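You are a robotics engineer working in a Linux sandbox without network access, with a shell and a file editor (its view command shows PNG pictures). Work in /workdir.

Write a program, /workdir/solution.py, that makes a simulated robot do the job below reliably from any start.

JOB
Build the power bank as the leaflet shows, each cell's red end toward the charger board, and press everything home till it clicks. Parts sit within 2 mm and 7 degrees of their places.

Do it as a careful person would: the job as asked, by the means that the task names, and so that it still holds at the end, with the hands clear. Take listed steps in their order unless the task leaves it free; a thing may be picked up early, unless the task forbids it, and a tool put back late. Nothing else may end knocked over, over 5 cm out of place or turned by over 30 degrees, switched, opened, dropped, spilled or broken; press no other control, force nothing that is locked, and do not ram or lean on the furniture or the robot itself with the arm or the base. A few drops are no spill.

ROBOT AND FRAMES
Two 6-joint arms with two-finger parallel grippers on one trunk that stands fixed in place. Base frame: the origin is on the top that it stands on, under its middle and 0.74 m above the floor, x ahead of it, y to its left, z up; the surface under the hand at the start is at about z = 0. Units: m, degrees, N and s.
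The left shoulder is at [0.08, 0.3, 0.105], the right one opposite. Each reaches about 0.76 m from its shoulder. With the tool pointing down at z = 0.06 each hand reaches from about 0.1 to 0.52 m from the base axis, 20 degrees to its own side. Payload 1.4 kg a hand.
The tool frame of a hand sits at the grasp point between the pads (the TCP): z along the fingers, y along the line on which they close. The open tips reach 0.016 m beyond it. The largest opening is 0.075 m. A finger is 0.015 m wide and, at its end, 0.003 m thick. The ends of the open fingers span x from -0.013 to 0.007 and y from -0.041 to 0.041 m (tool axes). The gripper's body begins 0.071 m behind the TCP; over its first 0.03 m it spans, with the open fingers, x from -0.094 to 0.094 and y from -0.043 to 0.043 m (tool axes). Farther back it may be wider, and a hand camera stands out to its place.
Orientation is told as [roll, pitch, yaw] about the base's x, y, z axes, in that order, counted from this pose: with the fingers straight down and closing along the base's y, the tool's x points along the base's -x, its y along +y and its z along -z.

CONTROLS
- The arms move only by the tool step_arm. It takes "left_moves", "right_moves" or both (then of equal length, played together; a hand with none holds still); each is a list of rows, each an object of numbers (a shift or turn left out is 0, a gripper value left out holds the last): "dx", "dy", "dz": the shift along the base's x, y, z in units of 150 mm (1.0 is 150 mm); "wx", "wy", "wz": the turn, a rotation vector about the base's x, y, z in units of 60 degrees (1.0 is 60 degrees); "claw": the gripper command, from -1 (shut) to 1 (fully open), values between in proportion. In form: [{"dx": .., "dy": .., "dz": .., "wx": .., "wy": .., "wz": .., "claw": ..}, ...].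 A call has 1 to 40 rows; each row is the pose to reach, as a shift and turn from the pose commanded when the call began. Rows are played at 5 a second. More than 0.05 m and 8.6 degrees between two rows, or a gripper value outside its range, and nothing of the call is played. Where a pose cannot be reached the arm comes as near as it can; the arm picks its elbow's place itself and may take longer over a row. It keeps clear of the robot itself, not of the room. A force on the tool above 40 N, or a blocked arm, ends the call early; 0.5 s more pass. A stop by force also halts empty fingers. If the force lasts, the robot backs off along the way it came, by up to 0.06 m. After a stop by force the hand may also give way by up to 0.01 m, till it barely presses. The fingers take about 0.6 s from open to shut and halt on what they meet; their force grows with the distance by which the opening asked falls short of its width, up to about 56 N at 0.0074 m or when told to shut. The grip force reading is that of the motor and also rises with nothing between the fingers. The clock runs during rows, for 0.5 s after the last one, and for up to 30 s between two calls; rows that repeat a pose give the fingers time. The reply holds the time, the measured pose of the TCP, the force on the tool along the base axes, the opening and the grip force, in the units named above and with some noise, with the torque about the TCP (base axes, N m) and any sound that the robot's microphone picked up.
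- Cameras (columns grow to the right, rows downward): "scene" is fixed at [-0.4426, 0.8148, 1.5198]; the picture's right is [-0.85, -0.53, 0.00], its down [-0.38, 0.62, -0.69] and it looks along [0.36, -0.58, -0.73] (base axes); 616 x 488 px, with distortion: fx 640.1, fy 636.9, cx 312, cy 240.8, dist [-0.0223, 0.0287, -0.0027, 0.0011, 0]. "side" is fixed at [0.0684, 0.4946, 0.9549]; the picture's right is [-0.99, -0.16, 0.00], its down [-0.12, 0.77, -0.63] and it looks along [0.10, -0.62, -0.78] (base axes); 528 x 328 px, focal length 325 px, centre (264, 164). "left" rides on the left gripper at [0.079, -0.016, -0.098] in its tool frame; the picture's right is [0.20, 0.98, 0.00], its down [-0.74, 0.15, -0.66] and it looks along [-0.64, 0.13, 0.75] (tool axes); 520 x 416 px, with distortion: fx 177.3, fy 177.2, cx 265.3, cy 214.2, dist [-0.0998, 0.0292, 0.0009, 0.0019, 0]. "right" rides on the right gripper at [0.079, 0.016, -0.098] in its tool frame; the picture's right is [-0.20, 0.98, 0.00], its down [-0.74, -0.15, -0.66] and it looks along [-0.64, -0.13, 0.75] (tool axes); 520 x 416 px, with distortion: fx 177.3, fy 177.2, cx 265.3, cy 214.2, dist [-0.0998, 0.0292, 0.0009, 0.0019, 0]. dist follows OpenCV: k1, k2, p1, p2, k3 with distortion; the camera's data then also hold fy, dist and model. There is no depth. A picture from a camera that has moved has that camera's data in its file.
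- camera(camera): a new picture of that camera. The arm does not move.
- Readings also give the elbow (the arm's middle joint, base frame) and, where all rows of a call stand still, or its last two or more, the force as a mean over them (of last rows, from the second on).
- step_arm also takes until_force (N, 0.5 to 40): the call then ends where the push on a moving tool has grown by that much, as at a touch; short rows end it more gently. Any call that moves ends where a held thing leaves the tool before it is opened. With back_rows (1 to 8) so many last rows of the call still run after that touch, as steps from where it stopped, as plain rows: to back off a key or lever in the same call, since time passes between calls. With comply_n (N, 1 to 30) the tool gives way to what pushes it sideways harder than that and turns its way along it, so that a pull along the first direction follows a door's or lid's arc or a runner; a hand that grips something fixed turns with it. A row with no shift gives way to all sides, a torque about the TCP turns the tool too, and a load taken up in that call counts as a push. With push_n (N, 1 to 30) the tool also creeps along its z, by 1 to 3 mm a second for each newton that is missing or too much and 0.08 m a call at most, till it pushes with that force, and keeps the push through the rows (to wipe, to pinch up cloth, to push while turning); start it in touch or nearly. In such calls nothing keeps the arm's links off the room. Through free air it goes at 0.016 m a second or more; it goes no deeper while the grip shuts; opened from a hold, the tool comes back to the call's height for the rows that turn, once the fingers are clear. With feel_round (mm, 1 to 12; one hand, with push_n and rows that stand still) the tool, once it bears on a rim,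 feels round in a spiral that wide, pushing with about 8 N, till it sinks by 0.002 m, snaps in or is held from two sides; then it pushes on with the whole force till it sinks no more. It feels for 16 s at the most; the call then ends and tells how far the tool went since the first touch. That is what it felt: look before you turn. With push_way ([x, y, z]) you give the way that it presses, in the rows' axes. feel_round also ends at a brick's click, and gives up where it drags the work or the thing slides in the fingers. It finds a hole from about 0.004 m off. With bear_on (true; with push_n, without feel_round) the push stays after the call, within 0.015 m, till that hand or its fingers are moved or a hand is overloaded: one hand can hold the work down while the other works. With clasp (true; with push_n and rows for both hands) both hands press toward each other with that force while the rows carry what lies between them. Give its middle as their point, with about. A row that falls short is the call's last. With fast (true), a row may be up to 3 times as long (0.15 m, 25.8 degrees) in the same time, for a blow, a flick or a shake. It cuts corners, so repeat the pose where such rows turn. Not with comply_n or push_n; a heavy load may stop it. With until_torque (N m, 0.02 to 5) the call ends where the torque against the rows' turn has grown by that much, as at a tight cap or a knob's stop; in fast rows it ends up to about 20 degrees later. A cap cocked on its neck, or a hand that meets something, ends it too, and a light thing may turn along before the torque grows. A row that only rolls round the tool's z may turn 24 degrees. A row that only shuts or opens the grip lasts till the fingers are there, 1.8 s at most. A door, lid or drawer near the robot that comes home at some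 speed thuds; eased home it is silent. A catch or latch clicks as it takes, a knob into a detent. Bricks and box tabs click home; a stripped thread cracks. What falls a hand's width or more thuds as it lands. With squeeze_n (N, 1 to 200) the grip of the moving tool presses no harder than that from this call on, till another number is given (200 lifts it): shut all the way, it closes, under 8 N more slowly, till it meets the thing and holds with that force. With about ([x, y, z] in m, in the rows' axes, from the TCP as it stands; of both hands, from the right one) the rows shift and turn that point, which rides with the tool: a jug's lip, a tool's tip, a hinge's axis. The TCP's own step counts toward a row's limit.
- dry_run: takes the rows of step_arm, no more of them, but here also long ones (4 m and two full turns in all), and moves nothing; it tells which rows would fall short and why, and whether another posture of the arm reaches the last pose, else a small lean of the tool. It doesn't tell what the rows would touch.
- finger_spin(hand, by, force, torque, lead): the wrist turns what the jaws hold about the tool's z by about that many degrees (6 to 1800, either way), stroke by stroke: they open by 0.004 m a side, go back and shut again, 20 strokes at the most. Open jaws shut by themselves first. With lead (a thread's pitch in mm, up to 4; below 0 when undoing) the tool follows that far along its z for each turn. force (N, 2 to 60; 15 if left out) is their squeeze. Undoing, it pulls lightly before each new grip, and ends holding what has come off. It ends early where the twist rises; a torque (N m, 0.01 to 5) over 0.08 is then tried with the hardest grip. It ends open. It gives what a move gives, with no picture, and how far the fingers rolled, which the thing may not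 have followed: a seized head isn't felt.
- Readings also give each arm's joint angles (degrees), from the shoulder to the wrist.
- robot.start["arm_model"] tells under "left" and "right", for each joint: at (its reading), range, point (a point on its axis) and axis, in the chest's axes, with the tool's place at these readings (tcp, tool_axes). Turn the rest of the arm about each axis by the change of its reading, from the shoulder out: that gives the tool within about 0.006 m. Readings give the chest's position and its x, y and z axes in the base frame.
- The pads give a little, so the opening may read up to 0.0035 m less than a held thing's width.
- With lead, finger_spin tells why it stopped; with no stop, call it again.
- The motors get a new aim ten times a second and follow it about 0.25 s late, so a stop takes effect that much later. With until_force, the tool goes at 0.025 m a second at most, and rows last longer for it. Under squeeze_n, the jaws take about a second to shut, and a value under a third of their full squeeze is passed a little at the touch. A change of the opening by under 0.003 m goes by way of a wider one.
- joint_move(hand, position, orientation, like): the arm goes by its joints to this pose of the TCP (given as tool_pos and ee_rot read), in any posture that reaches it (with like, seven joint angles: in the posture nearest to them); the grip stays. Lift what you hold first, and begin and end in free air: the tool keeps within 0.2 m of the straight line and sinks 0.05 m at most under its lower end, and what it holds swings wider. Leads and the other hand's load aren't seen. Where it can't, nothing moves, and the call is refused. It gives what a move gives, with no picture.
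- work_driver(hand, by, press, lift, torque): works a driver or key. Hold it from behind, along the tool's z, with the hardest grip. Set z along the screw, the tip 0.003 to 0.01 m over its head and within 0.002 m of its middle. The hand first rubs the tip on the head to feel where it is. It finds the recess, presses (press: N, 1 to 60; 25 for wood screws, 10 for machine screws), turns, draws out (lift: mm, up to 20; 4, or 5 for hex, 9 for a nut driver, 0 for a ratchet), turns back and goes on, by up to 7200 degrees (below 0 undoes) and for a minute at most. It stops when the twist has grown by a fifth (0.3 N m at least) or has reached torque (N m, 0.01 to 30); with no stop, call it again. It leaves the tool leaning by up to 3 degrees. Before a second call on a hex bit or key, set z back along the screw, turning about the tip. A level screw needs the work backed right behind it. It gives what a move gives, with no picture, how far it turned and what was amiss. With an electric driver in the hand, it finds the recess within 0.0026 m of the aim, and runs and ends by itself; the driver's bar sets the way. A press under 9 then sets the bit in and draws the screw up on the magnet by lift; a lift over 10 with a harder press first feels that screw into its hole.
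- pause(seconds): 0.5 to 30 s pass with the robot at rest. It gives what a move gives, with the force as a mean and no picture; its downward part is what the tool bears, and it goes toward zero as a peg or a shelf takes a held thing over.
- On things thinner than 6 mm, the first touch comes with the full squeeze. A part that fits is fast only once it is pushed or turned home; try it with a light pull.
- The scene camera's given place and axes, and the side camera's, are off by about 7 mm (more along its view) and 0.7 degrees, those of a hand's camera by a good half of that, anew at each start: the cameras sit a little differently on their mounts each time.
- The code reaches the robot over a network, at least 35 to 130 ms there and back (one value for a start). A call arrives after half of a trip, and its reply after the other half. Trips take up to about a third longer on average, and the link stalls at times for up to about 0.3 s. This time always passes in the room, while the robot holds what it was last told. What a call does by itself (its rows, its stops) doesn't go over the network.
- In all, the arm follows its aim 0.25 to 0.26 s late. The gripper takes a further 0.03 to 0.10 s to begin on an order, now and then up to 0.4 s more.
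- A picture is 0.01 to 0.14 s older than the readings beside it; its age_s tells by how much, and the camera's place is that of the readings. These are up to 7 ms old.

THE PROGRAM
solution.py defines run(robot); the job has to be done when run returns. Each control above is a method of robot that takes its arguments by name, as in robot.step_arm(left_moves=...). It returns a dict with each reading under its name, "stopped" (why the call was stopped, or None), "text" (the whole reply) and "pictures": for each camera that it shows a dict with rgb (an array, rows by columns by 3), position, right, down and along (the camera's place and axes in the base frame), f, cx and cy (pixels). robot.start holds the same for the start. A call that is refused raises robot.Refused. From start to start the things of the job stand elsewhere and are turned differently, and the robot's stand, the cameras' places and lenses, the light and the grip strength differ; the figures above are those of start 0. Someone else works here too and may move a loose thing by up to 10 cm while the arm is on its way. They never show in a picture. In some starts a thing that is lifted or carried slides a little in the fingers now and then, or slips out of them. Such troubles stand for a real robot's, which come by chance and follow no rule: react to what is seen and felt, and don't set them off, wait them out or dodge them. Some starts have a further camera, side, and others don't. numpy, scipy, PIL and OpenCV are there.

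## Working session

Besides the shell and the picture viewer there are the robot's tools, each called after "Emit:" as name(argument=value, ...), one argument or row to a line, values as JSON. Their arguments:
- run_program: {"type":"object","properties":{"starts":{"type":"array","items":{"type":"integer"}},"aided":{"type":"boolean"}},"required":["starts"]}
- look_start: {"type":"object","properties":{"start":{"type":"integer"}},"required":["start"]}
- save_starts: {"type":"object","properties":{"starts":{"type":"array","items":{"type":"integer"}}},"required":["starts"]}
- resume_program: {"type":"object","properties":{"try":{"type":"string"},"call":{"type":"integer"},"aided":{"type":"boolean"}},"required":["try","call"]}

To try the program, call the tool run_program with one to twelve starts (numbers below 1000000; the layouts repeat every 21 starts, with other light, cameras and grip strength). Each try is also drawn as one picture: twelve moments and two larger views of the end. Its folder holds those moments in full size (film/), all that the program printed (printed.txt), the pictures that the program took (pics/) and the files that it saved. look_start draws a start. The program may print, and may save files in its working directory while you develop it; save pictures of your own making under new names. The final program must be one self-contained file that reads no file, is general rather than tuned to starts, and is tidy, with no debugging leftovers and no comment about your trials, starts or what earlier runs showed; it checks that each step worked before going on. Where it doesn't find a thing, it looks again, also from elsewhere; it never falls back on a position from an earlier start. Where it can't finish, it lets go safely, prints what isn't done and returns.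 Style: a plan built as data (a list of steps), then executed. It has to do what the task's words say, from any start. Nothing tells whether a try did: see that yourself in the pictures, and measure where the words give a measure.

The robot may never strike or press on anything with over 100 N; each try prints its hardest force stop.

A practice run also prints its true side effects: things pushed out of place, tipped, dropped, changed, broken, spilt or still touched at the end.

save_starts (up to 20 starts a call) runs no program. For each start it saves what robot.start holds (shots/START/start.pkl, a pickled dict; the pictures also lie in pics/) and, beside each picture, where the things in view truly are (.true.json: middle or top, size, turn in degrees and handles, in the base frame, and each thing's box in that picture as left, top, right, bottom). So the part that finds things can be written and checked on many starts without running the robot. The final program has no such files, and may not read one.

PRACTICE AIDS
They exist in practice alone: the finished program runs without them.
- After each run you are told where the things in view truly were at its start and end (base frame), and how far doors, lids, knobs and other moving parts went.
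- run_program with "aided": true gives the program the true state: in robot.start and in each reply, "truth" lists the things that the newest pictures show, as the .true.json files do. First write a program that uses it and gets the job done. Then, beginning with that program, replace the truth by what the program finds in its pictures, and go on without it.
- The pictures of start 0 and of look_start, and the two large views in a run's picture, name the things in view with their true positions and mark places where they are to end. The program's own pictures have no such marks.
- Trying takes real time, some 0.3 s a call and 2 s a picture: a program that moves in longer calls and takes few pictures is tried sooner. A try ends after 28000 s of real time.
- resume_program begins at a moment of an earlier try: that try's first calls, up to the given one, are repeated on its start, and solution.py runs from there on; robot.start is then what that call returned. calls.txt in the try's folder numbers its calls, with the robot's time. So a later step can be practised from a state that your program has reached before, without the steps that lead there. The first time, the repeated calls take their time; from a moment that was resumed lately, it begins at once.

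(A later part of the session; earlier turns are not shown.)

```bash
cd /workdir; cat src/i_work.py src/j_plan.py; cat w/hook.py
```

```text
# ---------------------------------------------------------------- the work

SQUEEZE = 15
RESTAGING = 16


@dataclass
class Step:
    """A part to put in.

    place: its seat in the shell's frame.
    stages: the poses, counted from the seat, through which it goes in; the first is clear of everything.
    presses: the points of it to press on, each with these forces (N) in turn.
    clicks: whether it clicks when it is home.
    peeps: how far aside to hold it for a look at the shell.
    """
    name: str
    kind: str
    place: tuple
    stages: list
    presses: list
    forces: tuple
    clicks: bool = True
    peeps: tuple = (0,)


class Builder(Bench):
    """Fetches the parts, puts them in and presses them home."""

    def __init__(self, robot, todo):
        super().__init__(robot, todo)
        self.placed = False
        self.fumbles = 0

    def seat(self, step):
        return self.shell @ frame(step.place)

    def landings(self, step, hold, grip):
        return landings(self.room, step.kind, hold, grip, [self.seat(step) @ stage for stage in step.stages], self.assembly())

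    def turn_for(self, step, hold, grip):
        """The turn with which a part that is held so can go to its seat, or None."""
        for _, turn in self.landings(step, hold, grip)[:3]:
            if self.can_reach(*(self.seat(step) @ step.stages[k] @ turn @ hold for k in (0, -1))):
                return turn
        return None

    def has_headroom(self, hand):
        """Whether the hand's body is over bare table wherever it comes as low as the holders."""
        balls = carry(hand, HAND_BALLS[:, :3])
        return all(self.bare[length((TABLE - ball)[..., :2]) < 22].all() for ball in balls[balls[:, 2] - HAND_BALLS[:, 3] < 18])

    def options(self, part, step):
        """Picks of the part, the easiest first, each with how often the part has to be laid down on its way."""
        options, costs = [], {}
        for pick in itertools.islice(picks(self.room, part.kind, part.pose, self.others(part)), 32):
            if self.has_headroom(part.pose @ pick.reach):
                key = pick.hold.tobytes()
                if key not in costs:
                    costs[key] = min((cost for cost, _ in self.landings(step, pick.hold, pick.grip)), default=np.inf)
                stops = 0 if costs[key] < np.inf else 1 if rest_for(pick.hold)[2, 2] > 0.5 else 2
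                failures = sum(np.allclose(pick.reach, reach) for reach in part.tried)
                options.append((pick.cost + 3 * failures + (RESTAGING * stops or costs[key]), pick, stops))
        return [option[1:] for option in sorted(options, key=first)]

    def choose(self, step):
        """Finds a part for the step and looks at it closely; returns that part, its fit, and how to pick it."""
        for _ in range(8):
            part = self.find(step.kind)
            if fit := self.locate(part):
                for pick, stops in self.options(part, step):
                    if (self.can_reach(part.pose @ pick.reach, opening=pick.opening) and
                            (stops or self.turn_for(step, pick.hold, pick.grip) is not None)):
                        part.tried.append(pick.reach)
                        return part, fit, pick
                part.spurned = True
        raise Missing(f'no {step.kind} was found that can be reached')

    def is_handy(self, shell, limit):
        """Whether the arm's strain stays under the limit at all the seats still to fill, with the shell lying so."""
        return all(any(self.room.strain(seat @ grip.hold(), load_of(grip.width, step.kind, grip.hold())) < limit
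                       for seat in twins(step.kind, shell @ frame(step.place))
                       for grip in GRIPS[step.kind] if grip.fits and not grip.cost) for step in self.todo)

    def choose_shell(self, step):
        """If the shell lies awkwardly and there is a better place for it: the shell, its fit, and how to pick it."""
        if not self.is_handy(self.shell, 2.6):
            self.find_shell()
            shell = Part('shell', self.shell)
            for pick in itertools.islice(picks(self.room, 'shell', self.shell, self.others(shell)), 12):
                if (self.can_reach(self.shell @ pick.reach, opening=75) and
                        self.resting_place(step, shell, pick.hold, pick.grip) is not None):
                    return shell, Fit(self.shell, ARM_SLACK), pick
        return None

    def close_in(self, part, far, pick):
        """Brings the open fingers to just over the part, and sights it from there."""
        def near():
            top = carry(part.pose, SHAPES[part.kind].corners)[:, 2].max()
            return drawn_back(part.pose @ pick.reach, load_of(pick.opening), top + 7)

        self.travel(near() @ frame((0, 0, -12)), pick.opening)
        for _ in range(3):
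            self.arm.settle(near(), within=1.2)
            view = self.look()
            doubt = far.doubt + ARM_SLACK * (1, 1, 0.1, 0, 0, 1)
            close = view.fit(LOOKS[part.kind], far.pose, doubt, self.others(part), reach=3)
            if close.seen > 0.3 and close.support < 0.3:
                raise Trouble(f'the {part.kind} has moved')
            if close.support > 0.68:
                part.pose = close.pose
            if length((inverse(view.hand) @ near())[:2, 3]) < 1.8:
                break

    def gripping(self, grip):
        return max(1.5, grip.width - 4.5) < self.arm.opening

    def pick_up(self, part, pick):
        arm, hand, roomy = self.arm, part.pose @ pick.reach, pick.opening > pick.grip.width + 7
        arm.glide(hand, pace=6, shake=0.6 * roomy)
        arm.make_up(hand, 1.6)
        if pick.grip.width < 6:
            arm.grip(pick.grip.width + 1.3, SQUEEZE)
        arm.grip(0, SQUEEZE)
        if not self.gripping(pick.grip) or arm.opening > pick.grip.width + 2 + 10 * abs(pick.reach[2, 1]):
            arm.grip(pick.opening)
            raise Trouble(f'the grip on the {part.kind} failed')
        slip = (inverse(hand) @ arm.pose)[:3, 3] * (1, 0, 1)
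        self.loose = [other for other in self.loose if other is not part]
        self.held, self.grip, self.fumbles = Part(part.kind, inverse(pick.hold @ frame(slip))), pick.grip, 0
        arm.glide(raised(hand, 12))

    def bare_poses(self, kind, rest):
        """Poses in which a thing would lie on bare table with room all round, the handiest first."""
        spots = TABLE[::3, ::3]
        shell = SHAPES['shell'].distance(carry(inverse(self.shell), TABLE))
        free = self.bare | (shell < 8) if kind == 'shell' else self.bare & (shell > 0)
        for part in self.loose:
            free &= SHAPES[part.kind].distance(carry(inverse(part.pose), TABLE + (0, 0, part.middle[2]))) > 2
        room = 5 * cv2.distanceTransform(np.pad(free, 1).astype(np.uint8), cv2.DIST_L2, 5)[1:-1, 1:-1]
        turns, costs = [frame(turn=(0, 0, yaw)) @ rest for yaw in range(0, 360, 15)], []
        for turn in turns:
            outline = cv2.convexHull(np.rint(carry(turn, SHAPES[kind].corners)[:, 1::-1] / 5).astype(np.int32) + 20)
            margin = cv2.erode(room, cv2.fillConvexPoly(np.zeros((41, 41), np.uint8), outline, 1))[::3, ::3]
            out = spots - self.arm.chain.foot
            cost = np.abs(length(out) - 250) / 60 + np.abs(unit(out) @ turn[:3, 0]) / 2
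            if kind == 'shell':
                cost += length(spots - self.shell[:3, 3]) / 60 + angle_between(turn[:3, 0], self.shell[:3, 0]) / 90
            costs.append(np.where((margin > 12) & (spots[..., 1] < -20), cost + np.maximum(25 - margin, 0) / 5, np.inf))
        for index in np.argsort(costs, axis=None)[:np.isfinite(costs).sum()]:
            k, i, j = np.unravel_index(index, np.shape(costs))
            yield frame(spots[i, j] + (0, 0, 0.7 - underside(kind, turns[k]))) @ turns[k]

    def resting_place(self, step, thing, hold, grip):
        """A pose on the bare table for a thing that is held so, if possible one that takes the work further; or None."""
        def within_reach(pose):
            hand = pose @ hold
            return (self.room.strain(hand, load) < limit and self.room.strain(drawn_back(hand, load, CRUISE), load) < limit and
                    finger_room(hand, (opening,), self.others(thing)) > 2 and self.has_headroom(hand))

        def helps(pose):
            if thing.kind == 'shell':
                return self.is_handy(pose, 1.8)
            return any(stops <= (rest[2, 2] < 0.5) for _, stops in self.options(Part(thing.kind, laid_flat(pose)), step)[:1])

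        rest, load, opening = rest_for(hold), load_of(grip.width, thing.kind, hold), min(grip.width + 10, 75)
        limit = 4 if tilt(rest @ hold) < 30 else 12
        poses, others = itertools.tee(filter(within_reach, itertools.islice(self.bare_poses(thing.kind, rest), 3000)))
        poses = itertools.chain(filter(helps, itertools.islice(poses, 1000 if thing.kind == 'shell' else 60)), others if self.held else ())
        return next((pose for pose in itertools.islice(poses, 12) if self.can_reach(pose @ hold, opening=opening)), None)

    def put_down(self, step):
        """Lays the held thing on the table."""
        kind = self.held.kind
        for _ in range(5):
            if (pose := self.resting_place(step, self.held, inverse(self.held.pose), self.grip)) is None:
                break
            self.travel(raised(pose @ inverse(self.held.pose), CRUISE))
            view = self.look()
            sure = self.sight_held(view, GRIPPED)
            under = carry(pose, SHAPES[kind].corners) * (1, 1, 0)
            shown = view.shows_table(under[view.in_sight(under, self.in_hand(view))])
            if not len(shown) or shown.mean() > 0.8:
                hand = pose @ inverse(self.held.pose)
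                hand = raised(hand, max(0, 0.5 - finger_room(hand, (self.grip.width,), [], 0)))
                self.arm.glide(hand)
                self.arm.grip(self.grip.width + 10)
                self.leave(laid_flat(pose), not sure)
                return self.withdraw(hand)
            self.votes[0, length((TABLE - pose[:3, 3])[..., :2]) < 20] = 1
        raise Trouble(f'there is no room to lay the {kind} down')

    def leave(self, pose, strayed):
        """Takes note that the thing that was held now lies at about this pose."""
        if self.held.kind == 'shell':
            self.shell = levelled(pose)
        else:
            self.loose.append(Part(self.held.kind, pose, 20, strayed))
        self.held = None

    def withdraw(self, hand):
        self.arm.glide(drawn_back(hand, self.load(), 36))

    def fetch(self, step):
        """Gets a part into the hand so that it can go to its seat; returns its turn there."""
        for _ in range(5):
            if not self.held:
                part, far, pick = self.choose_shell(step) or self.choose(step)
                self.close_in(part, far, pick)
                self.pick_up(part, pick)
            if self.held.kind == step.kind and (turn := self.turn_for(step, inverse(self.held.pose), self.grip)) is not None:
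                return turn
            self.put_down(step)
        raise Trouble(f'the {step.kind} cannot be turned to suit its seat')

    def hand_at(self, step, stage, turn):
        """The hand's pose for a stage of the step, as low as the fingers have room to go."""
        hand = self.seat(step) @ stage @ turn @ inverse(self.held.pose)
        return raised(hand, min(22, drop_height(hand, self.grip, self.assembly())))

    def peep(self, step, turn, aside):
        """Carries the part over the shell, and sights both; returns the shell's pose."""
        for _ in range(3):
            hand = self.hand_at(step, frame((0, aside, 0)) @ step.stages[0], turn)
            self.travel(raised(hand, max(0, CRUISE - 2 - carry(hand, self.load())[:, 2].min())))
            view = self.look()
            if not self.sight_held(view, GRIPPED):
                raise Trouble(f'the {step.kind} is not where it was gripped')
            if self.sight_shell(view):
                return self.shell
            self.find_shell()
        raise Trouble('the shell is not seen from over the seat')

    def align(self, step, turn):
        """Brings the held part to just over its seat."""
        poses = []
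        for aside in step.peeps:
            with contextlib.suppress(Unreachable):
                poses.append(self.peep(step, turn, aside))
        if not poses or length(offset(poses[0], poses[-1])) > 5:
            raise Trouble('the shell has moved')
        self.shell = nudged(poses[0], offset(poses[-1], poses[0]) / 2)
        for _ in range(5):
            self.arm.settle(self.hand_at(step, step.stages[0], turn), within=0.5)
            view = self.look()
            if not self.sight_held(view, STEADY) or not (any(step.peeps) or self.sight_shell(view)):
                raise Trouble(f'the {step.kind} or the shell has moved')
            if length(offset(view.hand, self.hand_at(step, step.stages[0], turn))[:2]) < 0.6:
                break

    def lower(self, hand):
        """Moves the held part on in short stretches, shaking it in; tells whether it got there."""
        start = self.arm.chain.pose(self.arm.goal)
        way = offset(hand, start)
        for share in np.linspace(0, 1, int(length(way[:3]) / 8) + 2)[1:]:
            pose = nudged(start, share * way)
            for shake in (0.6, 1):
                self.arm.glide(pose, pace=4, shake=shake)
                if self.arm.pose[2, 3] - pose[2, 3] < 3:
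                    break
            else:
                return False
        return True

    def kept_in_grip(self):
        """Whether the held part has stayed put between the pads, as far as a picture tells."""
        before = self.held.pose
        self.sight_held(self.look(), STEADY, self.assembly())
        change = offset(self.held.pose, before)
        return length(change[:3]) < 2.5 and length(change[3:]) < 6

    def insert(self, step, turn):
        self.align(step, turn)
        hands = [self.hand_at(step, stage, turn) for stage in step.stages[1:]]
        clicks = self.arm.clicks
        if not (all(map(self.lower, hands)) and self.kept_in_grip()) and self.arm.clicks <= clicks:
            raise Trouble(f'the {step.kind} does not go in')
        self.held, self.placed = None, True
        self.arm.grip(self.grip.width + self.grip.slack)
        self.withdraw(hands[-1])

    def pressing_pose(self, step, point):
        """The shut hand on a point of the seated part; it keeps clear of the rest, and crosses a part that is thin."""
        def cost(hand):
            thin = np.ptp(carry(inverse(hand) @ self.seat(step), SHAPES[step.kind].corners)[:, 1]) < 6
            return (self.room.strain(hand, load_of(0)) + length(offset(hand, now)[3:]) / 60 + tilt(hand) / 6 +
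                    9 * thin + 9 * (finger_room(hand, (0,), self.assembly()) < 0.3))

        now = self.arm.pose
        return min((self.seat(step) @ Grip(point, yaw, 0, -2).hold(pitch)
                    for yaw in range(0, 360, 90) for pitch in either_way((0, 12, 24))), key=cost)

    def press(self, step, point, clicks):
        """Presses on a point of the part with the shut fingertips, harder each time, until it clicks.

        Tells whether the fingertips met the part at the height that it has on its seat.
        """
        arm, hand, load = self.arm, self.pressing_pose(step, point), load_of(0)
        near = drawn_back(hand, load, max(hand[2, 3] + 8, 26))
        if length(offset(near, arm.pose)[3:]) > 30:
            self.travel(drawn_back(hand, load, CRUISE), 0)
        arm.settle(near, 0, within=1)
        arm.glide(hand, pace=4)
        level = True
        for force in step.forces:
            if arm.clicks > clicks or not level:
                break
            arm.push(hand, force)
            level = -4.5 < arm.pose[2, 3] - hand[2, 3] < 3.5
        arm.play([arm.solve(hand)])
        self.withdraw(hand)
        return level

    def seems_placed(self, step):
        """Whether a picture leaves it likely that the part lies on its seat."""
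        view = self.look()
        self.sight_shell(view)
        fit = view.fit(LOOKS[step.kind], self.seat(step), SEATED, self.assembly())
        return fit.support > 0.3 or fit.seen < 0.3

    def fasten(self, step, clicks):
        """Presses the placed part home; tells whether it is there."""
        level = all(self.arm.clicks > clicks or self.seems_placed(step) and self.press(step, point, clicks) for point in step.presses)
        return self.arm.clicks > clicks or level and not step.clicks

    def examine(self, step):
        """Looks at a part that was not felt to go home; tells whether it is home all the same.

        Unless it lies well and is worth pressing again, it counts as loose.
        """
        if step.kind != 'lid':
            self.find_shell()
        part = Part(step.kind, self.seat(step), 20, strayed=True)
        self.loose.append(part)
        self.placed, self.fumbles = False, self.fumbles + 1
        if self.locate(part):
            error = min((offset(twin, self.seat(step)) for twin in twins(step.kind, part.pose)), key=length)
            home = not step.clicks and error[2] < 1.6
            if length(error[:2]) < 1.8 and error[2] < 3 and length(error[3:]) < 9 and (home or self.fumbles < 3):
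                self.loose.remove(part)
                self.placed = True
                return home
        return False

    def recover(self):
        """After a mishap: rises clear and finds the arm's aim again; notes a part that is lost, or needs a new grip."""
        arm, hand = self.arm, self.arm.pose
        with contextlib.suppress(Trouble):
            arm.grip(0 if self.held or arm.opening < 1.5 else arm.opening + 3)
        with contextlib.suppress(Trouble):
            arm.settle(drawn_back(hand, self.load(), CRUISE), within=1, tries=4)
        self.fumbles += 1
        if self.held and not self.gripping(self.grip):
            pose = laid_flat(hand @ self.held.pose)
            self.leave(raised(pose, 11 * self.in_shell(pose[:3, 3]) - underside(self.held.kind, pose)), True)
        elif self.held and self.fumbles > 2:
            self.grip = replace(self.grip, fits=False)

    def do(self, step):
        """Carries a step out, trying again after each mishap."""
        self.placed, clicks, patience = False, self.arm.clicks, 12
        while patience > 0:
            patience -= 1
            try:
                if not self.placed:
                    turn = self.fetch(step)
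                    clicks = self.arm.clicks
                    self.insert(step, turn)
                if self.fasten(step, clicks) or self.examine(step):
                    return self.seated.append(Part(step.kind, frame(step.place)))
            except Trouble as trouble:
                print(f'{step.name}: {trouble}')
                patience -= 3 * isinstance(trouble, Missing)
                self.recover()
        raise Trouble(f'the {step.name} could not be put in')

    def stand_clear(self):
        """Lays down what the hand still holds, and lifts the hand away."""
        if self.held:
            with contextlib.suppress(Trouble):
                self.put_down(self.todo[0])
        with contextlib.suppress(Trouble):
            next(self.looks_from([raised(pose, 30) for pose in self.outlooks(FIRST_LOOKS)]), None)


# ---------------------------------------------------------------- the plan

GENTLY = (3, 5, 6.5, 8, 9.5, 11, 13, 15, 18)
FIRMLY = (4, 8, 12, 16, 20, 24)


def straight_down(height):
    return [frame((0, 0, height)), frame()]


def one_end_first(way):
    """A cell has little room between the strips: one end dips in and slides up to its strip, then the rest follows."""
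    return [frame((way * x, 0, z), (0, way * 8, 0)) for x, z in ((-3, 24.5), (-3, 14.5), (2, 14.5), (2, 5))]


def turned_in(way, beyond):
    """A strip only just fits between the walls: it enters turned, is squared up, and slides that way to its backing."""
    start, end = -14 * way, beyond * way
    return [frame((x, 0, z), (0, 0, yaw)) for x, z, yaw in ((start, 24, 22), (start, 9.8, 22), (end, 9.8, 0), (end / 2, 0, 0))]


def make_plan():
    """The leaflet's steps, in its order."""
    plan = [Step('charger board', 'board', (-73.7, 0, 8.4), straight_down(20), [(0, 3, 1.6)], FIRMLY),
            Step('button cap', 'cap', (-68.3, -11.3, 12.7), [frame((0, 0, z)) for z in (9, 0.8, 2.4)], [(0, 0, 15)], GENTLY),
            Step('display', 'display', (-73.6, 3, 9.6), straight_down(19), [(0, 0, 15.2)], GENTLY)]
    plan += [Step(kind, kind, (x, 0, 3.9), turned_in(way, beyond), [(-5 * way, y, 17) for y in (20, -20)], (4, 7), clicks=False)
             for kind, x, way, beyond in (('red strip', -56, -1, 1.2), ('yellow strip', 14, 0, 0), ('black strip', 84, 1, 1.7))]
    plan += [Step(f'{lane} cell of the {row} row', 'cell', (x, y, 12.9), one_end_first(way), [(0, 0, 9)], FIRMLY)
             for row, x, way in (('first', -21, -1), ('second', 49, 1))
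             for lane, y in (('middle', 0), ('right', -22.05), ('left', 22.05))]
    plan += [Step(f'{row} strap', 'strap', (x, 0, 17.7), straight_down(10), [(0, y, 6) for y in (0, 22, -22)], FIRMLY)
             for row, x in (('first', -21), ('second', 49))]
    return plan + [Step('lid', 'lid', (0, 0, 21), straight_down(9), [(0, 0, 5.4), (-50, 0, 5.4), (60, 0, 5.4)], FIRMLY,
                        peeps=(45, -45))]


def run(robot):
    plan = make_plan()
    builder = Builder(robot, plan)
    try:
        builder.get_bearings()
        while plan:
            builder.do(plan[0])
            print(f'{plan.pop(0).name}: in place')
    except (Trouble, robot.Refused) as trouble:
        print(f'Stopped: {trouble}. Not done: {", ".join(step.name for step in plan)}.')
    builder.stand_clear()
"""Development harness: logging, checkpoints, overlays."""
import sys; sys.path.insert(0,'/workdir/w')
import pickle, time, os, traceback
import bank
from bank import *
np.set_printoptions(precision=2,suppress=True,linewidth=200)
class Proxy:
    def __init__(s,robot,n=0): s.r=robot; s.n=n; s.start=robot.start; s.Refused=robot.Refused; s.t=0; s.truth=None
    def step_arm(s,**k):
        if s.n>LIMIT[0]: raise RuntimeError('too many calls')
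        s.n+=1; r=s.r.step_arm(**k); s.t=r['t']; s.last=r
        s.odd(r)
        return r
    def odd(s,r):
        extra=[l for l in r['text'].split('\n') if not l.startswith(('left_','right_','chest','t:','truth','right joints allow','left joints allow','stops so far','head pan')) and l.strip()]
        if r.get('stopped') or extra: log('   !!',r.get('stopped'),extra[:4])
    def camera(s,**k):
        s.n+=1; r=s.r.camera(**k); s.lastcam=r; s.truth=r.get('truth')
        if 'heard' in r['text']: log('  !! in camera call',[l for l in r['text'].split('\n') if 'heard' in l])
        return r
    def dry_run(s,**k):
        s.n+=1; r=s.r.dry_run(**k)
        if 'fall short' in r['text']: log('   ?? dry',len(k['right_moves']),r['text'].replace('\n',' ')[:230])
        if 'heard' in r['text']: log('  !! in dry run',r['text'])
        return r
    def pause(s,**k): s.n+=1; return s.r.pause(**k)
LIMIT=[1500]; RAW=[False]; P=[None]; DEPTH=[0]; F=[None]; VIEWS=[]
def log(*a):
    if P[0] is None: return
    if F[0] is None: F[0]=open('log.txt','w')
    print('[%d %.0fs]'%(P[0].n,P[0].t),*a,file=F[0],flush=True)
def short(x):
    if isinstance(x,np.ndarray) and x.shape==(4,4): return 'P(%.1f,%.1f,%.1f h%.1f t%.1f)'%(*x[:3,3],heading(x[:3,0]),min(angle_between(x[:3,2],UP),angle_between(x[:3,2],-UP)))
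    if isinstance(x,Part): return '%s@%s'%(x.kind,short(x.pose))
    if isinstance(x,Step): return x.name
    if isinstance(x,Posture): return 'way(%.2f,%d)'%(x.odds,len(x.sights))
    if isinstance(x,View): return 'v%d'%getattr(x,'n',-1)
    if isinstance(x,Pick): return 'Pick(%s y%d w%.0f o%.0f c%.1f)'%(short(x.reach),x.grip.yaw,x.grip.width,x.opening,x.cost)
    if isinstance(x,Fit): return 'Fit(%s s%.2f v%.2f)'%(short(x.pose),x.support,x.seen)
    if isinstance(x,(list,tuple)): return '('+' '.join(short(i) for i in x[:6])+')' if len(x)<=6 else '[%d]'%len(x)
    if isinstance(x,np.ndarray): return str(x.round(2)) if x.size<=24 else 'arr'
    if isinstance(x,(float,np.floating)): return '%.2f'%x
    return str(x)[:40]
def trace(cls,name,after=None):
    if not hasattr(cls,name): return
    f=getattr(cls,name)
    def g(self,*a,**k):
        before=' '.join(short(x) for x in a)+' '+' '.join('%s=%s'%(n,short(x)) for n,x in k.items()); DEPTH[0]+=1
        try: r=f(self,*a,**k)
        except Trouble as e:
            DEPTH[0]-=1; log(' '*DEPTH[0]+name,before,'TROUBLE',e); raise
        DEPTH[0]-=1; log(' '*DEPTH[0]+name,before,'->',short(r),after(self,a,k,r) if after else ''); return r
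    setattr(cls,name,g)
_look=Bench.look
def look(self):
    v=_look(self); v.n=P[0].n; v.fits=[]; v.truth=P[0].truth; VIEWS.append(v); return v
Bench.look=look
_fit=View.fit
def fit(self,shape,*a,**k):
    f=_fit(self,shape,*a,**k)
    if hasattr(self,'fits'): self.fits.append(([n for n,s in [*SHAPES.items(),*LOOKS.items()] if s is shape][0],f))
    return f
View.fit=fit
def flush():
    for v in VIEWS:
        w=View(np.clip(v.rgb,0,255).round().astype(np.uint8),v.lens,v.joints,v.hand,v.mount,v.opening); w.n,w.fits,w.truth=v.n,v.fits,v.truth
        pickle.dump(w,open('v%d.pkl'%v.n,'wb'))
    VIEWS.clear()
def save(b,tag):
    r=b.robot; b.robot=b.arm.robot=None; pickle.dump((b,r.n),open('state_%s.pkl'%tag,'wb')); b.robot=b.arm.robot=r; flush(); log('=== SAVED',tag,'call',r.n)
def recal(b,run):
    import glob
    V=[pickle.load(open(f,'rb')) for f in sorted(glob.glob('/workdir/runs/%s/v*.pkl'%run))]
    for v in V: v.rgb=v.rgb.astype(np.float32)
    b.calibrate(V); b.loose=[p for p in b.loose if p.worth>.2]
def start(robot,state=None):
    if state:
        b,n=pickle.load(open('/workdir/runs/'+state,'rb')); P[0]=b.robot=b.arm.robot=Proxy(robot,n); b.todo=make_plan()[len(b.seated):]; b.fumbles=0; return b
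    P[0]=Proxy(robot); return Builder(P[0],make_plan())
lastfit=lambda s,a,k,r: short(a[0].fits[-1][1]) if a[0].fits else ''
err=lambda s,a,k,r: 'err %s F %s'%(short(offset(s.pose,a[0])),short(s.force))
for n in ('choose','pick_up','align','insert','press','find','put_down','choose_shell','resting_place','seems_placed','recover','fetch','fused','lower','find_shell','fasten','examine','kept_in_grip','stand_clear'): trace(Builder,n)
trace(Builder,'close_in',lambda s,a,k,r:'END '+short(VIEWS[-1].fits[-1][1])); trace(Bench,'locate',lambda s,a,k,r:versus(s,a[0].kind,a[0].pose) if r else '')
trace(Bench,'calibrate',lambda s,a,k,r:short(s.shell)+short(s.arm.chain.errors))
trace(Chain,'calibrate'); trace(Room,'measure',lambda s,a,k,r:short(s.wall)+short(s.stand)+str([(int(a),int(b)) for a,b in zip(s.leaflets,s.leaflets[1:]) if b-a>11]))
trace(Bench,'fit_mount',lambda s,a,k,r:short(offset(s.mount,s.given)))
trace(Bench,'get_bearings',lambda s,a,k,r:'\n'+'\n'.join('     %s %.2f'%(short(p),p.worth) for p in s.loose))
trace(Bench,'sight_shell',lastfit); trace(Bench,'sight_held',lambda s,a,k,r:lastfit(s,a,k,r)+' held '+short(s.held.pose)+' '+versus(s,s.held.kind,a[0].hand@s.held.pose))
trace(Arm,'settle',err); trace(Arm,'make_up',err); trace(Arm,'glide',err); trace(Arm,'push',err); trace(Arm,'grip',lambda s,a,k,r:'%.1f at %s'%(s.opening,short(s.pose)))
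NAME={'shell':'shell','lid':'bank lid','cell':'green cell','strap':'strap','board':'charger','display':'display','cap':'button cap','red strip':'red contact','yellow strip':'yellow contact','black strip':'black contact'}
def true_in_shell(kind,near,truth=None):
    truth=truth or P[0].truth or []; sh=[t for t in truth if 'bank shell' in t['name']]
    if not sh: return 'no shell'
    sh=sh[0]; S=frame(1000*np.array(sh['centre'])-(0,0,12),(0,0,sh['yaw']))
    c=[(carry(inverse(S),1000*np.array(t['centre'])),t) for t in truth if NAME[kind] in t['name']]
    if not c: return 'none'
    p,t=min(c,key=lambda x:length(x[0]-near)); return 'TRUE (%.1f,%.1f,%.1f) y%.0f t%.0f foot%.0f'%(*p,wrapped(t['yaw']-sh['yaw']),t['tilt'],1000*t['foot_top_z'][0])
def versus(b,kind,pose):
    if P[0] is None: return ''
    L=inverse(b.shell)@pose; m=carry(L,SHAPES[kind].middle)
    return 'EST (%.1f,%.1f,%.1f) y%.0f t%.0f '%(*m,heading(L[:3,0]),angle_between(L[:3,2],UP))+true_in_shell(kind,m)
def guarded(f):
    def run(robot):
        t=time.time()
        try: f(robot)
        except Exception: log(traceback.format_exc()); print(traceback.format_exc()[-600:])
        flush(); print('calls',P[0].n,'sim %.0f real %.0f cpu %.0f'%(P[0].t,time.time()-t,time.process_time()))
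    return run

def report(b):
    """True state of everything in the shell."""
    truth=P[0].truth or []; sh=[t for t in truth if 'bank shell' in t['name']]
    if not sh: return 'no shell'
    sh=sh[0]; S=frame(1000*np.array(sh['centre'])-(0,0,12),(0,0,sh['yaw'])); out=['shell %s %s'%(sh['centre'],sh['yaw'])]
    for t in truth:
        p=carry(inverse(S),1000*np.array(t['centre']))
        if t is not sh and abs(p[0])<100 and abs(p[1])<40: out.append('%s(%.0f,%.0f,%.0f y%.0f t%.0f)'%(t['name'].split()[-1] if 'strip' not in t['name'] else t['name'].split()[0],*p,wrapped(t['yaw']-sh['yaw']),t['tilt']))
    return ' '.join(out)
def explore(b,last=99):
    while b.todo and len(b.seated)<=last:
        step=b.todo[0]
        try: b.do(step)
        except Trouble as e:
            log('STEP FAILED',step.name,e); save(b,'failed'); break
        b.todo.pop(0); b.look(); log('STATE',step.name,report(b)); save(b,len(b.seated))
    b.stand_clear(); b.look()
_recover=Builder.recover
def recover(s):
    log('MISHAP',sys.exc_info()[1]); _recover(s)
Builder.recover=recover
```

```bash
cd /workdir; cat w/lg.sh; cat w/sum.py | head -40; python w/sum.py 038 42 45 49 | cut -c1-260 | head -90
```

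```text
#!/bin/sh
# lg.sh RUN START [from-call] [to-call] : condensed log
awk -v a=${3:-0} -v b=${4:-99999} '{n=substr($1,2)+0; if ($1 ~ /^\[/ && n>=a && n<=b) print}' /workdir/runs/$(printf %03d $1)_start$2/log.txt | grep -v -E "SAVED|calibrate|let_go|find |insert .*->|pick_up.*->|fetch|fasten|TROUBLE|align .*->|sight_shell.*True|lower .*True|kept_in_grip.*True|(glide|push|settle).*-> None err \[ ?-?[01]\.[0-9]* +-?[01]\.[0-9]* +-?[01]\..*F \[ ?-?[0-3]\.[0-9]* +-?[0-3]\.[0-9]* +-?[0-${Z:-3}]\.[0-9]* *\]${X:+|$X}" | sed -E 's/ +/ /g; s/(err \[ ?[^ ]+ [^ ]+ [^ ]+)[^]]*/\1/; s/ arr( [^ ]*| \(.*\))? -> (True|False) Fit\(P\([^)]*\)/ \2/; s/close_in .*END/close_in/; s/locate .*->/locate/; s/(sight_loose v[0-9]+) .*->/\1/; s/(choose [a-z ]*) -> .*Pick/\1 Pick/; s/^\[([0-9]+) [0-9]+s\]/\1/; s/-> None //; s/push P\([^)]*\)/push/; s/(STATE [a-z ]*) shell .* ([a-z]+\([^)]*\))$/\1/; s/(grip .*) at P.*/\1/; s/ of the (first|second) row//; s/lower P\([^)]*\)/lower/; s/ (pace|shake|within|tries)=[0-9.]*//g' | cut -c1-${W:-170}
import sys,re,glob
run=int(sys.argv[1])
for f in sorted(glob.glob('/workdir/runs/%03d_start*/log.txt'%run),key=lambda f:int(f.split('start')[1].split('/')[0])):
    st=f.split('start')[1].split('/')[0]
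    if sys.argv[2:] and st not in sys.argv[2:]: continue
    out=[];notes=[];k=0;last='';n=0
    for l in open(f):
        m=re.match(r'\[(\d+) (\d+)s\] *(.*)',l)
        if not m:
            if 'Error' in l: notes.append(l.strip()[:120])
            continue
        n,t,r=m.groups()
        if r.startswith('MISHAP'): notes.append('%s:%s'%(n,re.sub(r'stopped in row \d+ \(right hand\): ','STOP ',r[7:])[:44]))
        if r.startswith('examine'): notes.append(n+':examine')
        if r.startswith('put_down'): notes.append(n+':put_down')
        if r.startswith('locate') and '-> None' in r: notes.append(n+':gone')
        if r.startswith('find_shell') : notes.append(n+':find_shell')
        if 'pop' in r and 'heard' in r: notes.append(n+':POP')
        if r.startswith('STEP FAILED'): notes.append('FAILED')
        if r.startswith('STATE') or r.startswith('still'):
            k+=1
            if notes: out.append('  %d %s: %s'%(k,' '.join(r.split()[1:3]),'; '.join(notes)[:int(__import__('os').environ.get('W',330))]))
            notes=[]; last=r if 'shell [' in r else last
    print('== start',st,'steps',k,'calls',n,'sim',t); print('\n'.join(out+(['  ..'+'; '.join(notes)[:400]] if notes else [])))
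== start 42 steps 11 calls 762 sim 1610
  1 charger board: 71:find_shell; 87:put_down
  4 red strip: 280:the red strip does not go in
  ..726:put_down; 726:there is no room to lay the cell down; 729:put_down; 729:there is no room to lay the cell down; 731:put_down; 731:there is no room to lay the cell down; 736:put_down; 736:there is no room to lay the cell down; 741:put_down; 741:there is n
== start 45 steps 11 calls 1033 sim 1377
  ..674:gone; 731:no cell is to be seen within reach; 806:the grip on the cell failed; 831:the grip on the cell failed; 902:no cell is to be seen within reach; 1004:the grip on the cell failed; 1028:the cell has moved; FAILED
== start 49 steps 2 calls 346 sim 474
  2 button cap: 132:put_down; 154:put_down
  ..224:STOP the held thing left the tool; the comma; 235:gone; 268:no display is to be seen within reach; 303:no display is to be seen within reach; 339:no display is to be seen within reach; FAILED
```

```bash
cd /workdir; W=230 sh w/lg.sh 38 42 690 735; echo; W=230 sh w/lg.sh 38 45 660 1033 | grep -v -E "fused|settle|glide|dry" | head -60
```

```text
692 sight_held v692 True s0.86 v0.52) held P(0.1,-0.0,-0.7 h-0.0 t11.8) EST (50.7,-22.1,27.0) y0 t8 TRUE (50.6,-22.7,29.0) y0 t9 foot15
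693 grip 22.00 22.1
695 seems_placed right cell -> True 
701 push 4 err [-0. -2.34 -0.39] F [-0.1 1.1 0.3]
702 push 8 err [-0.03 -2.33 -2.] F [-0.8 0.2 4.4]
703 push 12 err [-0.79 -2.81 -2.41] F [ 0.1 -1.1 10.1]
704 push 16 err [-1.17 -3. -2.72] F [ 0.5 -0.6 12. ]
705 push 20 err [-1.21 -3.22 -2.82] F [ 0.8 0. 16.3]
706 !! None ['heard: snap']
706 push 24 err [-1.69 -3.11 -3.03] F [-1. 0.8 19.5]
708 press right cell (0 0 9) 7 -> True 
709 STATE right cell
709 choose_shell left cell 
715 fused cell way(1.00,2) (v712 v715) -> (1.44 Fit(P(490.6,-624.1,9.8 h12.0 t0.2) s0.92 v1.00)) 
715 locate Fit(P(490.6,-624.1,9.8 h12.0 t0.2) s0.92 v1.00) EST (442.3,25.1,9.6) y27 t0 TRUE (443.5,21.5,9.0) y26 t0 foot0
718 choose left cell Pick(P(-15.0,0.0,-2.3 h180.0 t24.0) y0 w18 o30 c10.9)) 
723 close_in Fit(P(490.4,-624.3,9.4 h11.9 t0.2) s0.85 v1.00)
724 make_up P(475.8,-627.4,7.1 h-168.1 t24.2) 1.60 err [-0.27 -0.27 0.26] F [ 2.7 -2.1 0.3]
725 grip 0 15 17.1
726 glide P(475.8,-627.4,19.1 h-168.1 t24.2) err [-0.96 -0.27 2.06] F [-5.4 4.5 -1.5]
726 resting_place left cell cell@P(-14.0,0.0,5.0 h180.0 t24.0) P(-14.8,0.0,-1.2 h180.0 t24.0) Grip(point=(-16, 0, 0), yaw=0, width=18, 
726 MISHAP there is no room to lay the cell down
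727 grip 0 17.1
728 glide P(462.1,-630.4,50.0 h-168.3 t24.2) None err [-1.1 0.7 -2.5] F [-0.3 0.1 -0.4]
729 recover 
729 resting_place left cell cell@P(-14.0,0.0,5.0 h180.0 t24.0) P(-14.8,0.0,-1.2 h180.0 t24.0) Grip(point=(-16, 0, 0), yaw=0, width=18, 
729 MISHAP there is no room to lay the cell down
730 grip 0 17.1
731 recover 
731 resting_place left cell cell@P(-14.0,0.0,5.0 h180.0 t24.0) P(-14.8,0.0,-1.2 h180.0 t24.0) Grip(point=(-16, 0, 0), yaw=0, width=18, 
731 MISHAP there is no room to lay the cell down
732 grip 0 17.1

674 locate None 
680 locate Fit(P(286.7,-248.8,17.4 h87.4 t4.9) s0.79 v0.93) EST (-9.5,-1.3,17.0) y-179 t5 TRUE (-21.0,-0.1,13.0) y0 t0 foot4
695 locate Fit(P(263.2,-248.8,24.5 h87.1 t0.1) s0.82 v0.64) EST (-8.1,-24.7,24.3) y-180 t1 TRUE (-20.9,-22.1,13.0) y0 t90 foot4
731 MISHAP no cell is to be seen within reach
732 grip 18.20 18.0
733 recover 
733 choose_shell left cell 
742 locate Fit(P(284.0,-309.5,13.8 h-95.4 t6.7) s0.63 v0.73) EST (52.1,-0.7,12.9) y-2 t7 TRUE (49.0,0.6,13.0) y0 t0 foot4
757 locate Fit(P(141.3,-379.0,9.8 h90.0 t0.1) s0.97 v1.00) EST (128.5,-139.3,9.0) y-177 t1 TRUE (127.5,-139.5,9.0) y-177 t0 foot0
796 locate Fit(P(265.3,-295.5,30.9 h-94.3 t4.4) s0.63 v0.95) EST (39.3,-20.1,30.2) y-1 t5 TRUE (49.2,-21.5,13.0) y0 t0 foot4
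799 choose left cell Pick(P(-0.0,0.0,-2.5 h-0.0 t0.0) y180 w18 o30 c1.3)) 
803 close_in Fit(P(263.6,-295.6,31.3 h-94.8 t5.0) s0.36 v0.97)
804 make_up P(265.1,-295.5,28.4 h-94.3 t4.4) 1.60 err [ 0.51 0.67 0.08] F [-0.6 0.6 -0.3]
805 grip 0 15 0.2
806 grip 30.00 29.9
806 MISHAP the grip on the cell failed
807 grip 32.90 32.8
808 recover 
808 choose_shell left cell 
823 locate Fit(P(261.2,-308.4,25.2 h-92.9 t3.8) s0.91 v0.79) EST (52.3,-23.4,24.5) y0 t4 TRUE (49.2,-21.5,13.0) y0 t0 foot4
824 choose left cell Pick(P(-24.0,0.0,0.0 h-0.0 t12.0) y180 w18 o22 c10.4)) 
828 close_in Fit(P(262.2,-309.8,28.1 h-92.6 t3.7) s0.64 v0.94)
829 make_up P(262.4,-284.4,24.6 h-92.9 t15.6) 1.60 err [ 0.3 -0.53 0.19] F [ 0.8 -0.1 0.7]
830 grip 0 15 0.3
831 grip 22.40 21.7
831 MISHAP the grip on the cell failed
832 grip 24.70 24.8
833 recover 
833 choose_shell left cell 
848 locate Fit(P(260.1,-309.0,23.4 h-93.7 t9.9) s0.95 v0.65) EST (53.0,-24.5,22.7) y-1 t10 TRUE (49.6,-21.6,13.0) y0 t0 foot4
866 locate Fit(P(309.6,-237.4,13.6 h-93.6 t0.1) s0.97 v0.35) EST (-21.4,20.9,13.2) y-0 t1 TRUE (-20.6,22.6,13.0) y0 t0 foot4
902 MISHAP no cell is to be seen within reach
903 grip 17.80 17.8
904 recover 
904 choose_shell left cell 
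916 locate Fit(P(282.4,-309.7,12.7 h-94.2 t1.7) s0.84 v0.57) EST (52.3,-2.2,11.8) y-1 t1 TRUE (49.1,0.4,13.0) y0 t0 foot4
931 locate Fit(P(141.5,-379.3,9.8 h90.0 t0.1) s0.95 v1.00) EST (128.7,-139.1,9.1) y-177 t1 TRUE (129.8,-136.3,9.0) y-176 t0 foot0
958 locate Fit(P(285.7,-249.9,17.7 h86.7 t4.3) s0.90 v0.80) EST (-8.4,-2.2,17.4) y180 t5 TRUE (-21.1,0.5,13.0) y0 t0 foot4
964 locate Fit(P(309.1,-239.2,11.5 h-93.5 t0.9) s0.95 v0.45) EST (-19.5,20.5,11.1) y-0 t1 TRUE (-20.6,22.6,13.0) y0 t0 foot4
994 locate Fit(P(263.7,-294.9,32.4 h-94.2 t6.1) s0.68 v1.00) EST (38.8,-21.7,31.7) y-1 t6 TRUE (49.6,-21.6,13.0) y0 t0 foot4
997 choose left cell Pick(P(-0.0,0.0,-2.5 h-0.0 t0.0) y180 w18 o30 c1.2)) 
1001 close_in Fit(P(260.8,-296.0,30.1 h-93.8 t8.7) s0.41 v0.95)
1002 make_up P(263.9,-294.9,29.9 h-94.2 t6.1) 1.60 err [ 0.83 -0.13 0.3] F [ 1.5 0.1 -0.8]
1003 grip 0 15 0.1
1004 grip 30.00 30.0
1004 MISHAP the grip on the cell failed
1005 grip 33.00 32.8
1006 recover 
1006 choose_shell left cell 
1021 locate Fit(P(271.0,-298.8,28.5 h-93.7 t0.5) s0.63 v0.81) EST (42.2,-14.2,27.8) y-1 t1 TRUE (49.6,-21.6,13.0) y0 t0 foot4
1024 choose left cell Pick(P(0.0,0.0,-2.5 h180.0 t0.0) y0 w18 o26 c2.4)) 
1028 MISHAP the cell has moved
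1029 grip 29.70 29.4
1030 recover 
1030 STEP FAILED left cell the left cell of the second row could not be put in
1033 stand_clear 
```

```bash
cd /workdir; W=230 sh w/lg.sh 38 49 205 346 | head -40; cat w/show.py; cat w/data.py; cat w/real.py; ls runs/038_start49 | head -30
```

```text
209 fused display way(1.00,2) (v206 v209) -> (1.84 Fit(P(88.9,-158.0,0.7 h-174.9 t0.1) s1.00 v1.00)) 
209 locate Fit(P(88.9,-158.0,0.7 h-174.9 t0.1) s1.00 v1.00) EST (45.3,163.4,8.5) y96 t0 TRUE (45.2,162.8,8.0) y96 t0 foot0
212 choose display Pick(P(1.0,3.0,9.2 h90.0 t20.0) y90 w14 o26 c6.8)) 
216 close_in Fit(P(88.1,-157.7,0.9 h-174.8 t0.0) s0.93 v1.00)
218 make_up P(87.3,-160.8,10.0 h-84.8 t20.0) 1.60 err [-0.05 -0.63 -0.14] F [ 0.2 -0.1 -0.4]
219 grip 0 15 15.8
220 glide P(87.3,-160.8,22.0 h-84.8 t20.0) err [-0.88 -2.2 -0.34] F [-0.3 -1.3 -0.5]
224 !! stopped in row 23 (right hand): the held thing left the tool; the commanded pose is now the measured one ['stopped in row 23 (right hand): the held thing left the tool; the commanded pose is now the measured one']
224 MISHAP stopped in row 23 (right hand): the held thing left the tool; the commanded pose is now the measured one
225 grip 0 0.0
226 recover 
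226 choose_shell display 
235 locate None 
268 MISHAP no display is to be seen within reach
269 grip 19.00 19.1
270 recover 
270 choose_shell display 
303 MISHAP no display is to be seen within reach
304 grip 18.70 18.6
306 recover 
306 choose_shell display 
339 MISHAP no display is to be seen within reach
340 grip 18.50 18.8
343 recover 
343 STEP FAILED display the display could not be put in
346 stand_clear 
from dev import *
import glob
def load(run,n):
    r,s=str(run).split('_') if '_' in str(run) else (run,'*')
    d=glob.glob('/workdir/runs/%03d_start%s'%(int(r),s))[0]; v=pickle.load(open(f'{d}/v{n}.pkl','rb')); v.rgb=v.rgb.astype(np.float32); return v
def crop(v,box,size,items=(),gam=.7):
    im=(255*(np.clip(v.rgb,0,255)/255)**gam).astype(np.uint8); x0,y0,x1,y1=box; sc=size/(x1-x0)
    o=cv2.resize(im[y0:y1,x0:x1],None,fx=sc,fy=sc,interpolation=cv2.INTER_CUBIC)
    for shape,pose in items:
        e=v.edges(shape,pose)[0]
        if len(e):
            for p in v.traced(e,pose)[0]: cv2.circle(o,(int(((p[0]-x0+.5)*sc-.5)*16),int(((p[1]-y0+.5)*sc-.5)*16)),12,(255,0,255),-1,cv2.LINE_AA,4)
    return o
def around_point(v,p,half=60):
    u=np.clip(v.pixels(np.array(p,float)),(half,half*3//4),(520-half,416-half*3//4)).astype(int); return (u[0]-half,u[1]-half*3//4,u[0]+half,u[1]+half*3//4)
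if __name__=='__main__':
    # show.py run_start n1,n2 [x0,y0,x1,y1 | @x,y,z,half] [raw|both]
    run=sys.argv[1]; ns=sys.argv[2].split(','); spec=sys.argv[3] if len(sys.argv)>3 else '110,40,410,260'; ims=[];lab=[]
    both=len(sys.argv)>4 and sys.argv[4]=='both'; raw=len(sys.argv)>4 and sys.argv[4]=='raw'
    for n in ns:
        v=load(run,n); last={}
        if spec[0]=='@': q=list(map(float,spec[1:].split(','))); box=around_point(v,q[:3],int(q[3]))
        else: box=tuple(map(int,spec.split(',')))
        for k,f in v.fits:
            if k not in last or f.support>=last[k].support-.1: last[k]=f
        size=600 if len(ns)*(1+both)<=4 else 420
        if both or raw: ims.append(crop(v,box,size)); lab.append(n)
        if not raw: ims.append(crop(v,box,size,[(SHAPES[k],f.pose) for k,f in last.items() if f.support>.3])); lab.append(n)
    sheet(ims,min(len(ims),2 if size==600 else 3),'/workdir/w/a.png',labels=lab)
from show import *
from hook import NAME
def views_of(d):
    for f in sorted(glob.glob(d+'/v*.pkl'),key=lambda f:int(f.split('/v')[-1][:-4])):
        v=pickle.load(open(f,'rb')); v.rgb=v.rgb.astype(np.float32); v.dir=d; yield v
def tpose(kind,t):
    P=truth_pose(t)
    if kind=='cell': P[2,3]=1000*t['centre'][2]
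    return P
def bench_of(d,tag=0):
    return pickle.load(open(d+'/state_%s.pkl'%tag,'rb'))
def to_vision(d):
    b,n=bench_of(d)
    for v in views_of(d):
        sh=[t for t in (v.truth or []) if 'bank shell' in t['name']]
        if sh and v.n<=n: T=truth_pose(sh[0])
        if v.n>n: break
    return raised(levelled(b.shell)@inverse(T),.7),b
def true_parts(v,M,kind): return [M@tpose(kind,t) for t in (v.truth or []) if NAME[kind] in t['name'] and (t['tilt']<10 or kind=='cell')]
"""Offline benches rebuilt from stored views."""
from data import *
import time
def real(d,cache={}):
    d='/workdir/runs/'+d; b,n=bench_of(d); V=[v for v in views_of(d) if v.n<=n]
    b.__dict__.pop('bare',None); b.votes=np.zeros((2,*TABLE.shape[:2])); b.room.told=b.arm.told; b.todo=make_plan(); b.loose=[]; b.fumbles=0
    for v in V: v.hand=b.arm.chain.pose(v.joints); v.mount=b.mount
    b.room.measure(V)
    for k,v in enumerate(V): b.notice(v,600*(k<4 or k>=len(V)-12))
    def can_reach(*poses,opening=None):
        for p in poses:
            j=b.arm.chain.solve(p)
            if j is None or b.room.own_gap(j)<BIAS[0]: return False
        return True
    b.can_reach=can_reach; b.find_shell=lambda:None; b.V=V
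    return b
BIAS=[4]
def draw_map(b,extra=()):
    img=np.repeat(b.bare.T[::-1,:,None]*np.uint8(200),3,2); img=cv2.resize(img,None,fx=2.5,fy=2.5,interpolation=0)
    px=lambda p:np.c_[(p[:,0]+62)/2,(97-p[:,1])/2].astype(np.int32)
    for p in b.loose+[Part('shell',b.shell)]: cv2.polylines(img,[cv2.convexHull(px(carry(p.pose,SHAPES[p.kind].corners)))],True,(0,0,255),1)
    for p in extra: cv2.polylines(img,[cv2.convexHull(px(carry(p.pose,SHAPES[p.kind].corners)))],True,(0,160,0),2)
    for q in px(carry(b.room.stand,[(0,y,0) for y in b.room.leaflets])): cv2.circle(img,tuple(q.tolist()),2,(255,0,0),-1)
    return img
if __name__=='__main__':
    ims=[]
    for d in sys.argv[1:]:
        b=real(d); t0=time.time(); out=[]; ex=[]
        if not b.is_handy(b.shell,2.6):
            c=b.choose_shell(None); P=b.resting_place(None,c[0],c[2].hold,c[2].grip) if c else None
            out.append('SHELL '+(str(offset(P,b.shell).round()[[0,1,5]])+str(c[2].reach[:3,3].round()) if c else 'STUCK')+'%.0fs'%(time.time()-t0))
            if c: ex=[Part('shell',P)]
        ims.append(draw_map(b,ex))
        if ex: b.shell=P
        for step in make_plan():
            mine=sorted([p for p in b.loose if p.kind==step.kind],key=lambda p:-p.worth)
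            if not mine: out.append(step.kind+':-'); continue
            p=mine[0]; o=[x for x in b.options(p,step) if b.can_reach(p.pose@x[0].reach)]; V=b.vantages(p,[]); b.loose.remove(p)
            tl=lambda pk:round(angle_between(pk.reach[:3,2],-UP)); nv='' if len(V)>5 else '/V%d'%len(V)
            if o and not o[0][1]: out.append('%s%s%s%s'%(step.kind[:2],'/t%d'%tl(o[0][0]) if tl(o[0][0]) else '','/c%.0f'%o[0][0].cost if o[0][0].cost>5 else '',nv))
            else: out.append('%s:%s%s'%(step.kind[:3].upper(),'STAGE%d/t%d'%(o[0][1],tl(o[0][0])) if o else 'NONE%s'%p.pose[:2,3].round(),nv))
            b.seated.append(Part(step.kind,frame(step.place)))
        print(d,'%.0fs'%(time.time()-t0),' '.join(out),'| extra',[(p.kind,p.pose[:2,3].round().tolist(),round(p.worth,2)) for p in b.loose],flush=True)
    cv2.imwrite('/workdir/w/a.png',np.hstack(ims))
calls.txt
film
film.png
log.txt
pics
printed.txt
solution.py
state_0.pkl
state_1.pkl
state_2.pkl
state_failed.pkl
v102.pkl
v110.pkl
v113.pkl
v116.pkl
v12.pkl
v121.pkl
v129.pkl
v135.pkl
v138.pkl
v144.pkl
v15.pkl
v151.pkl
v157.pkl
v160.pkl
v168.pkl
v176.pkl
v179.pkl
v18.pkl
v182.pkl
```

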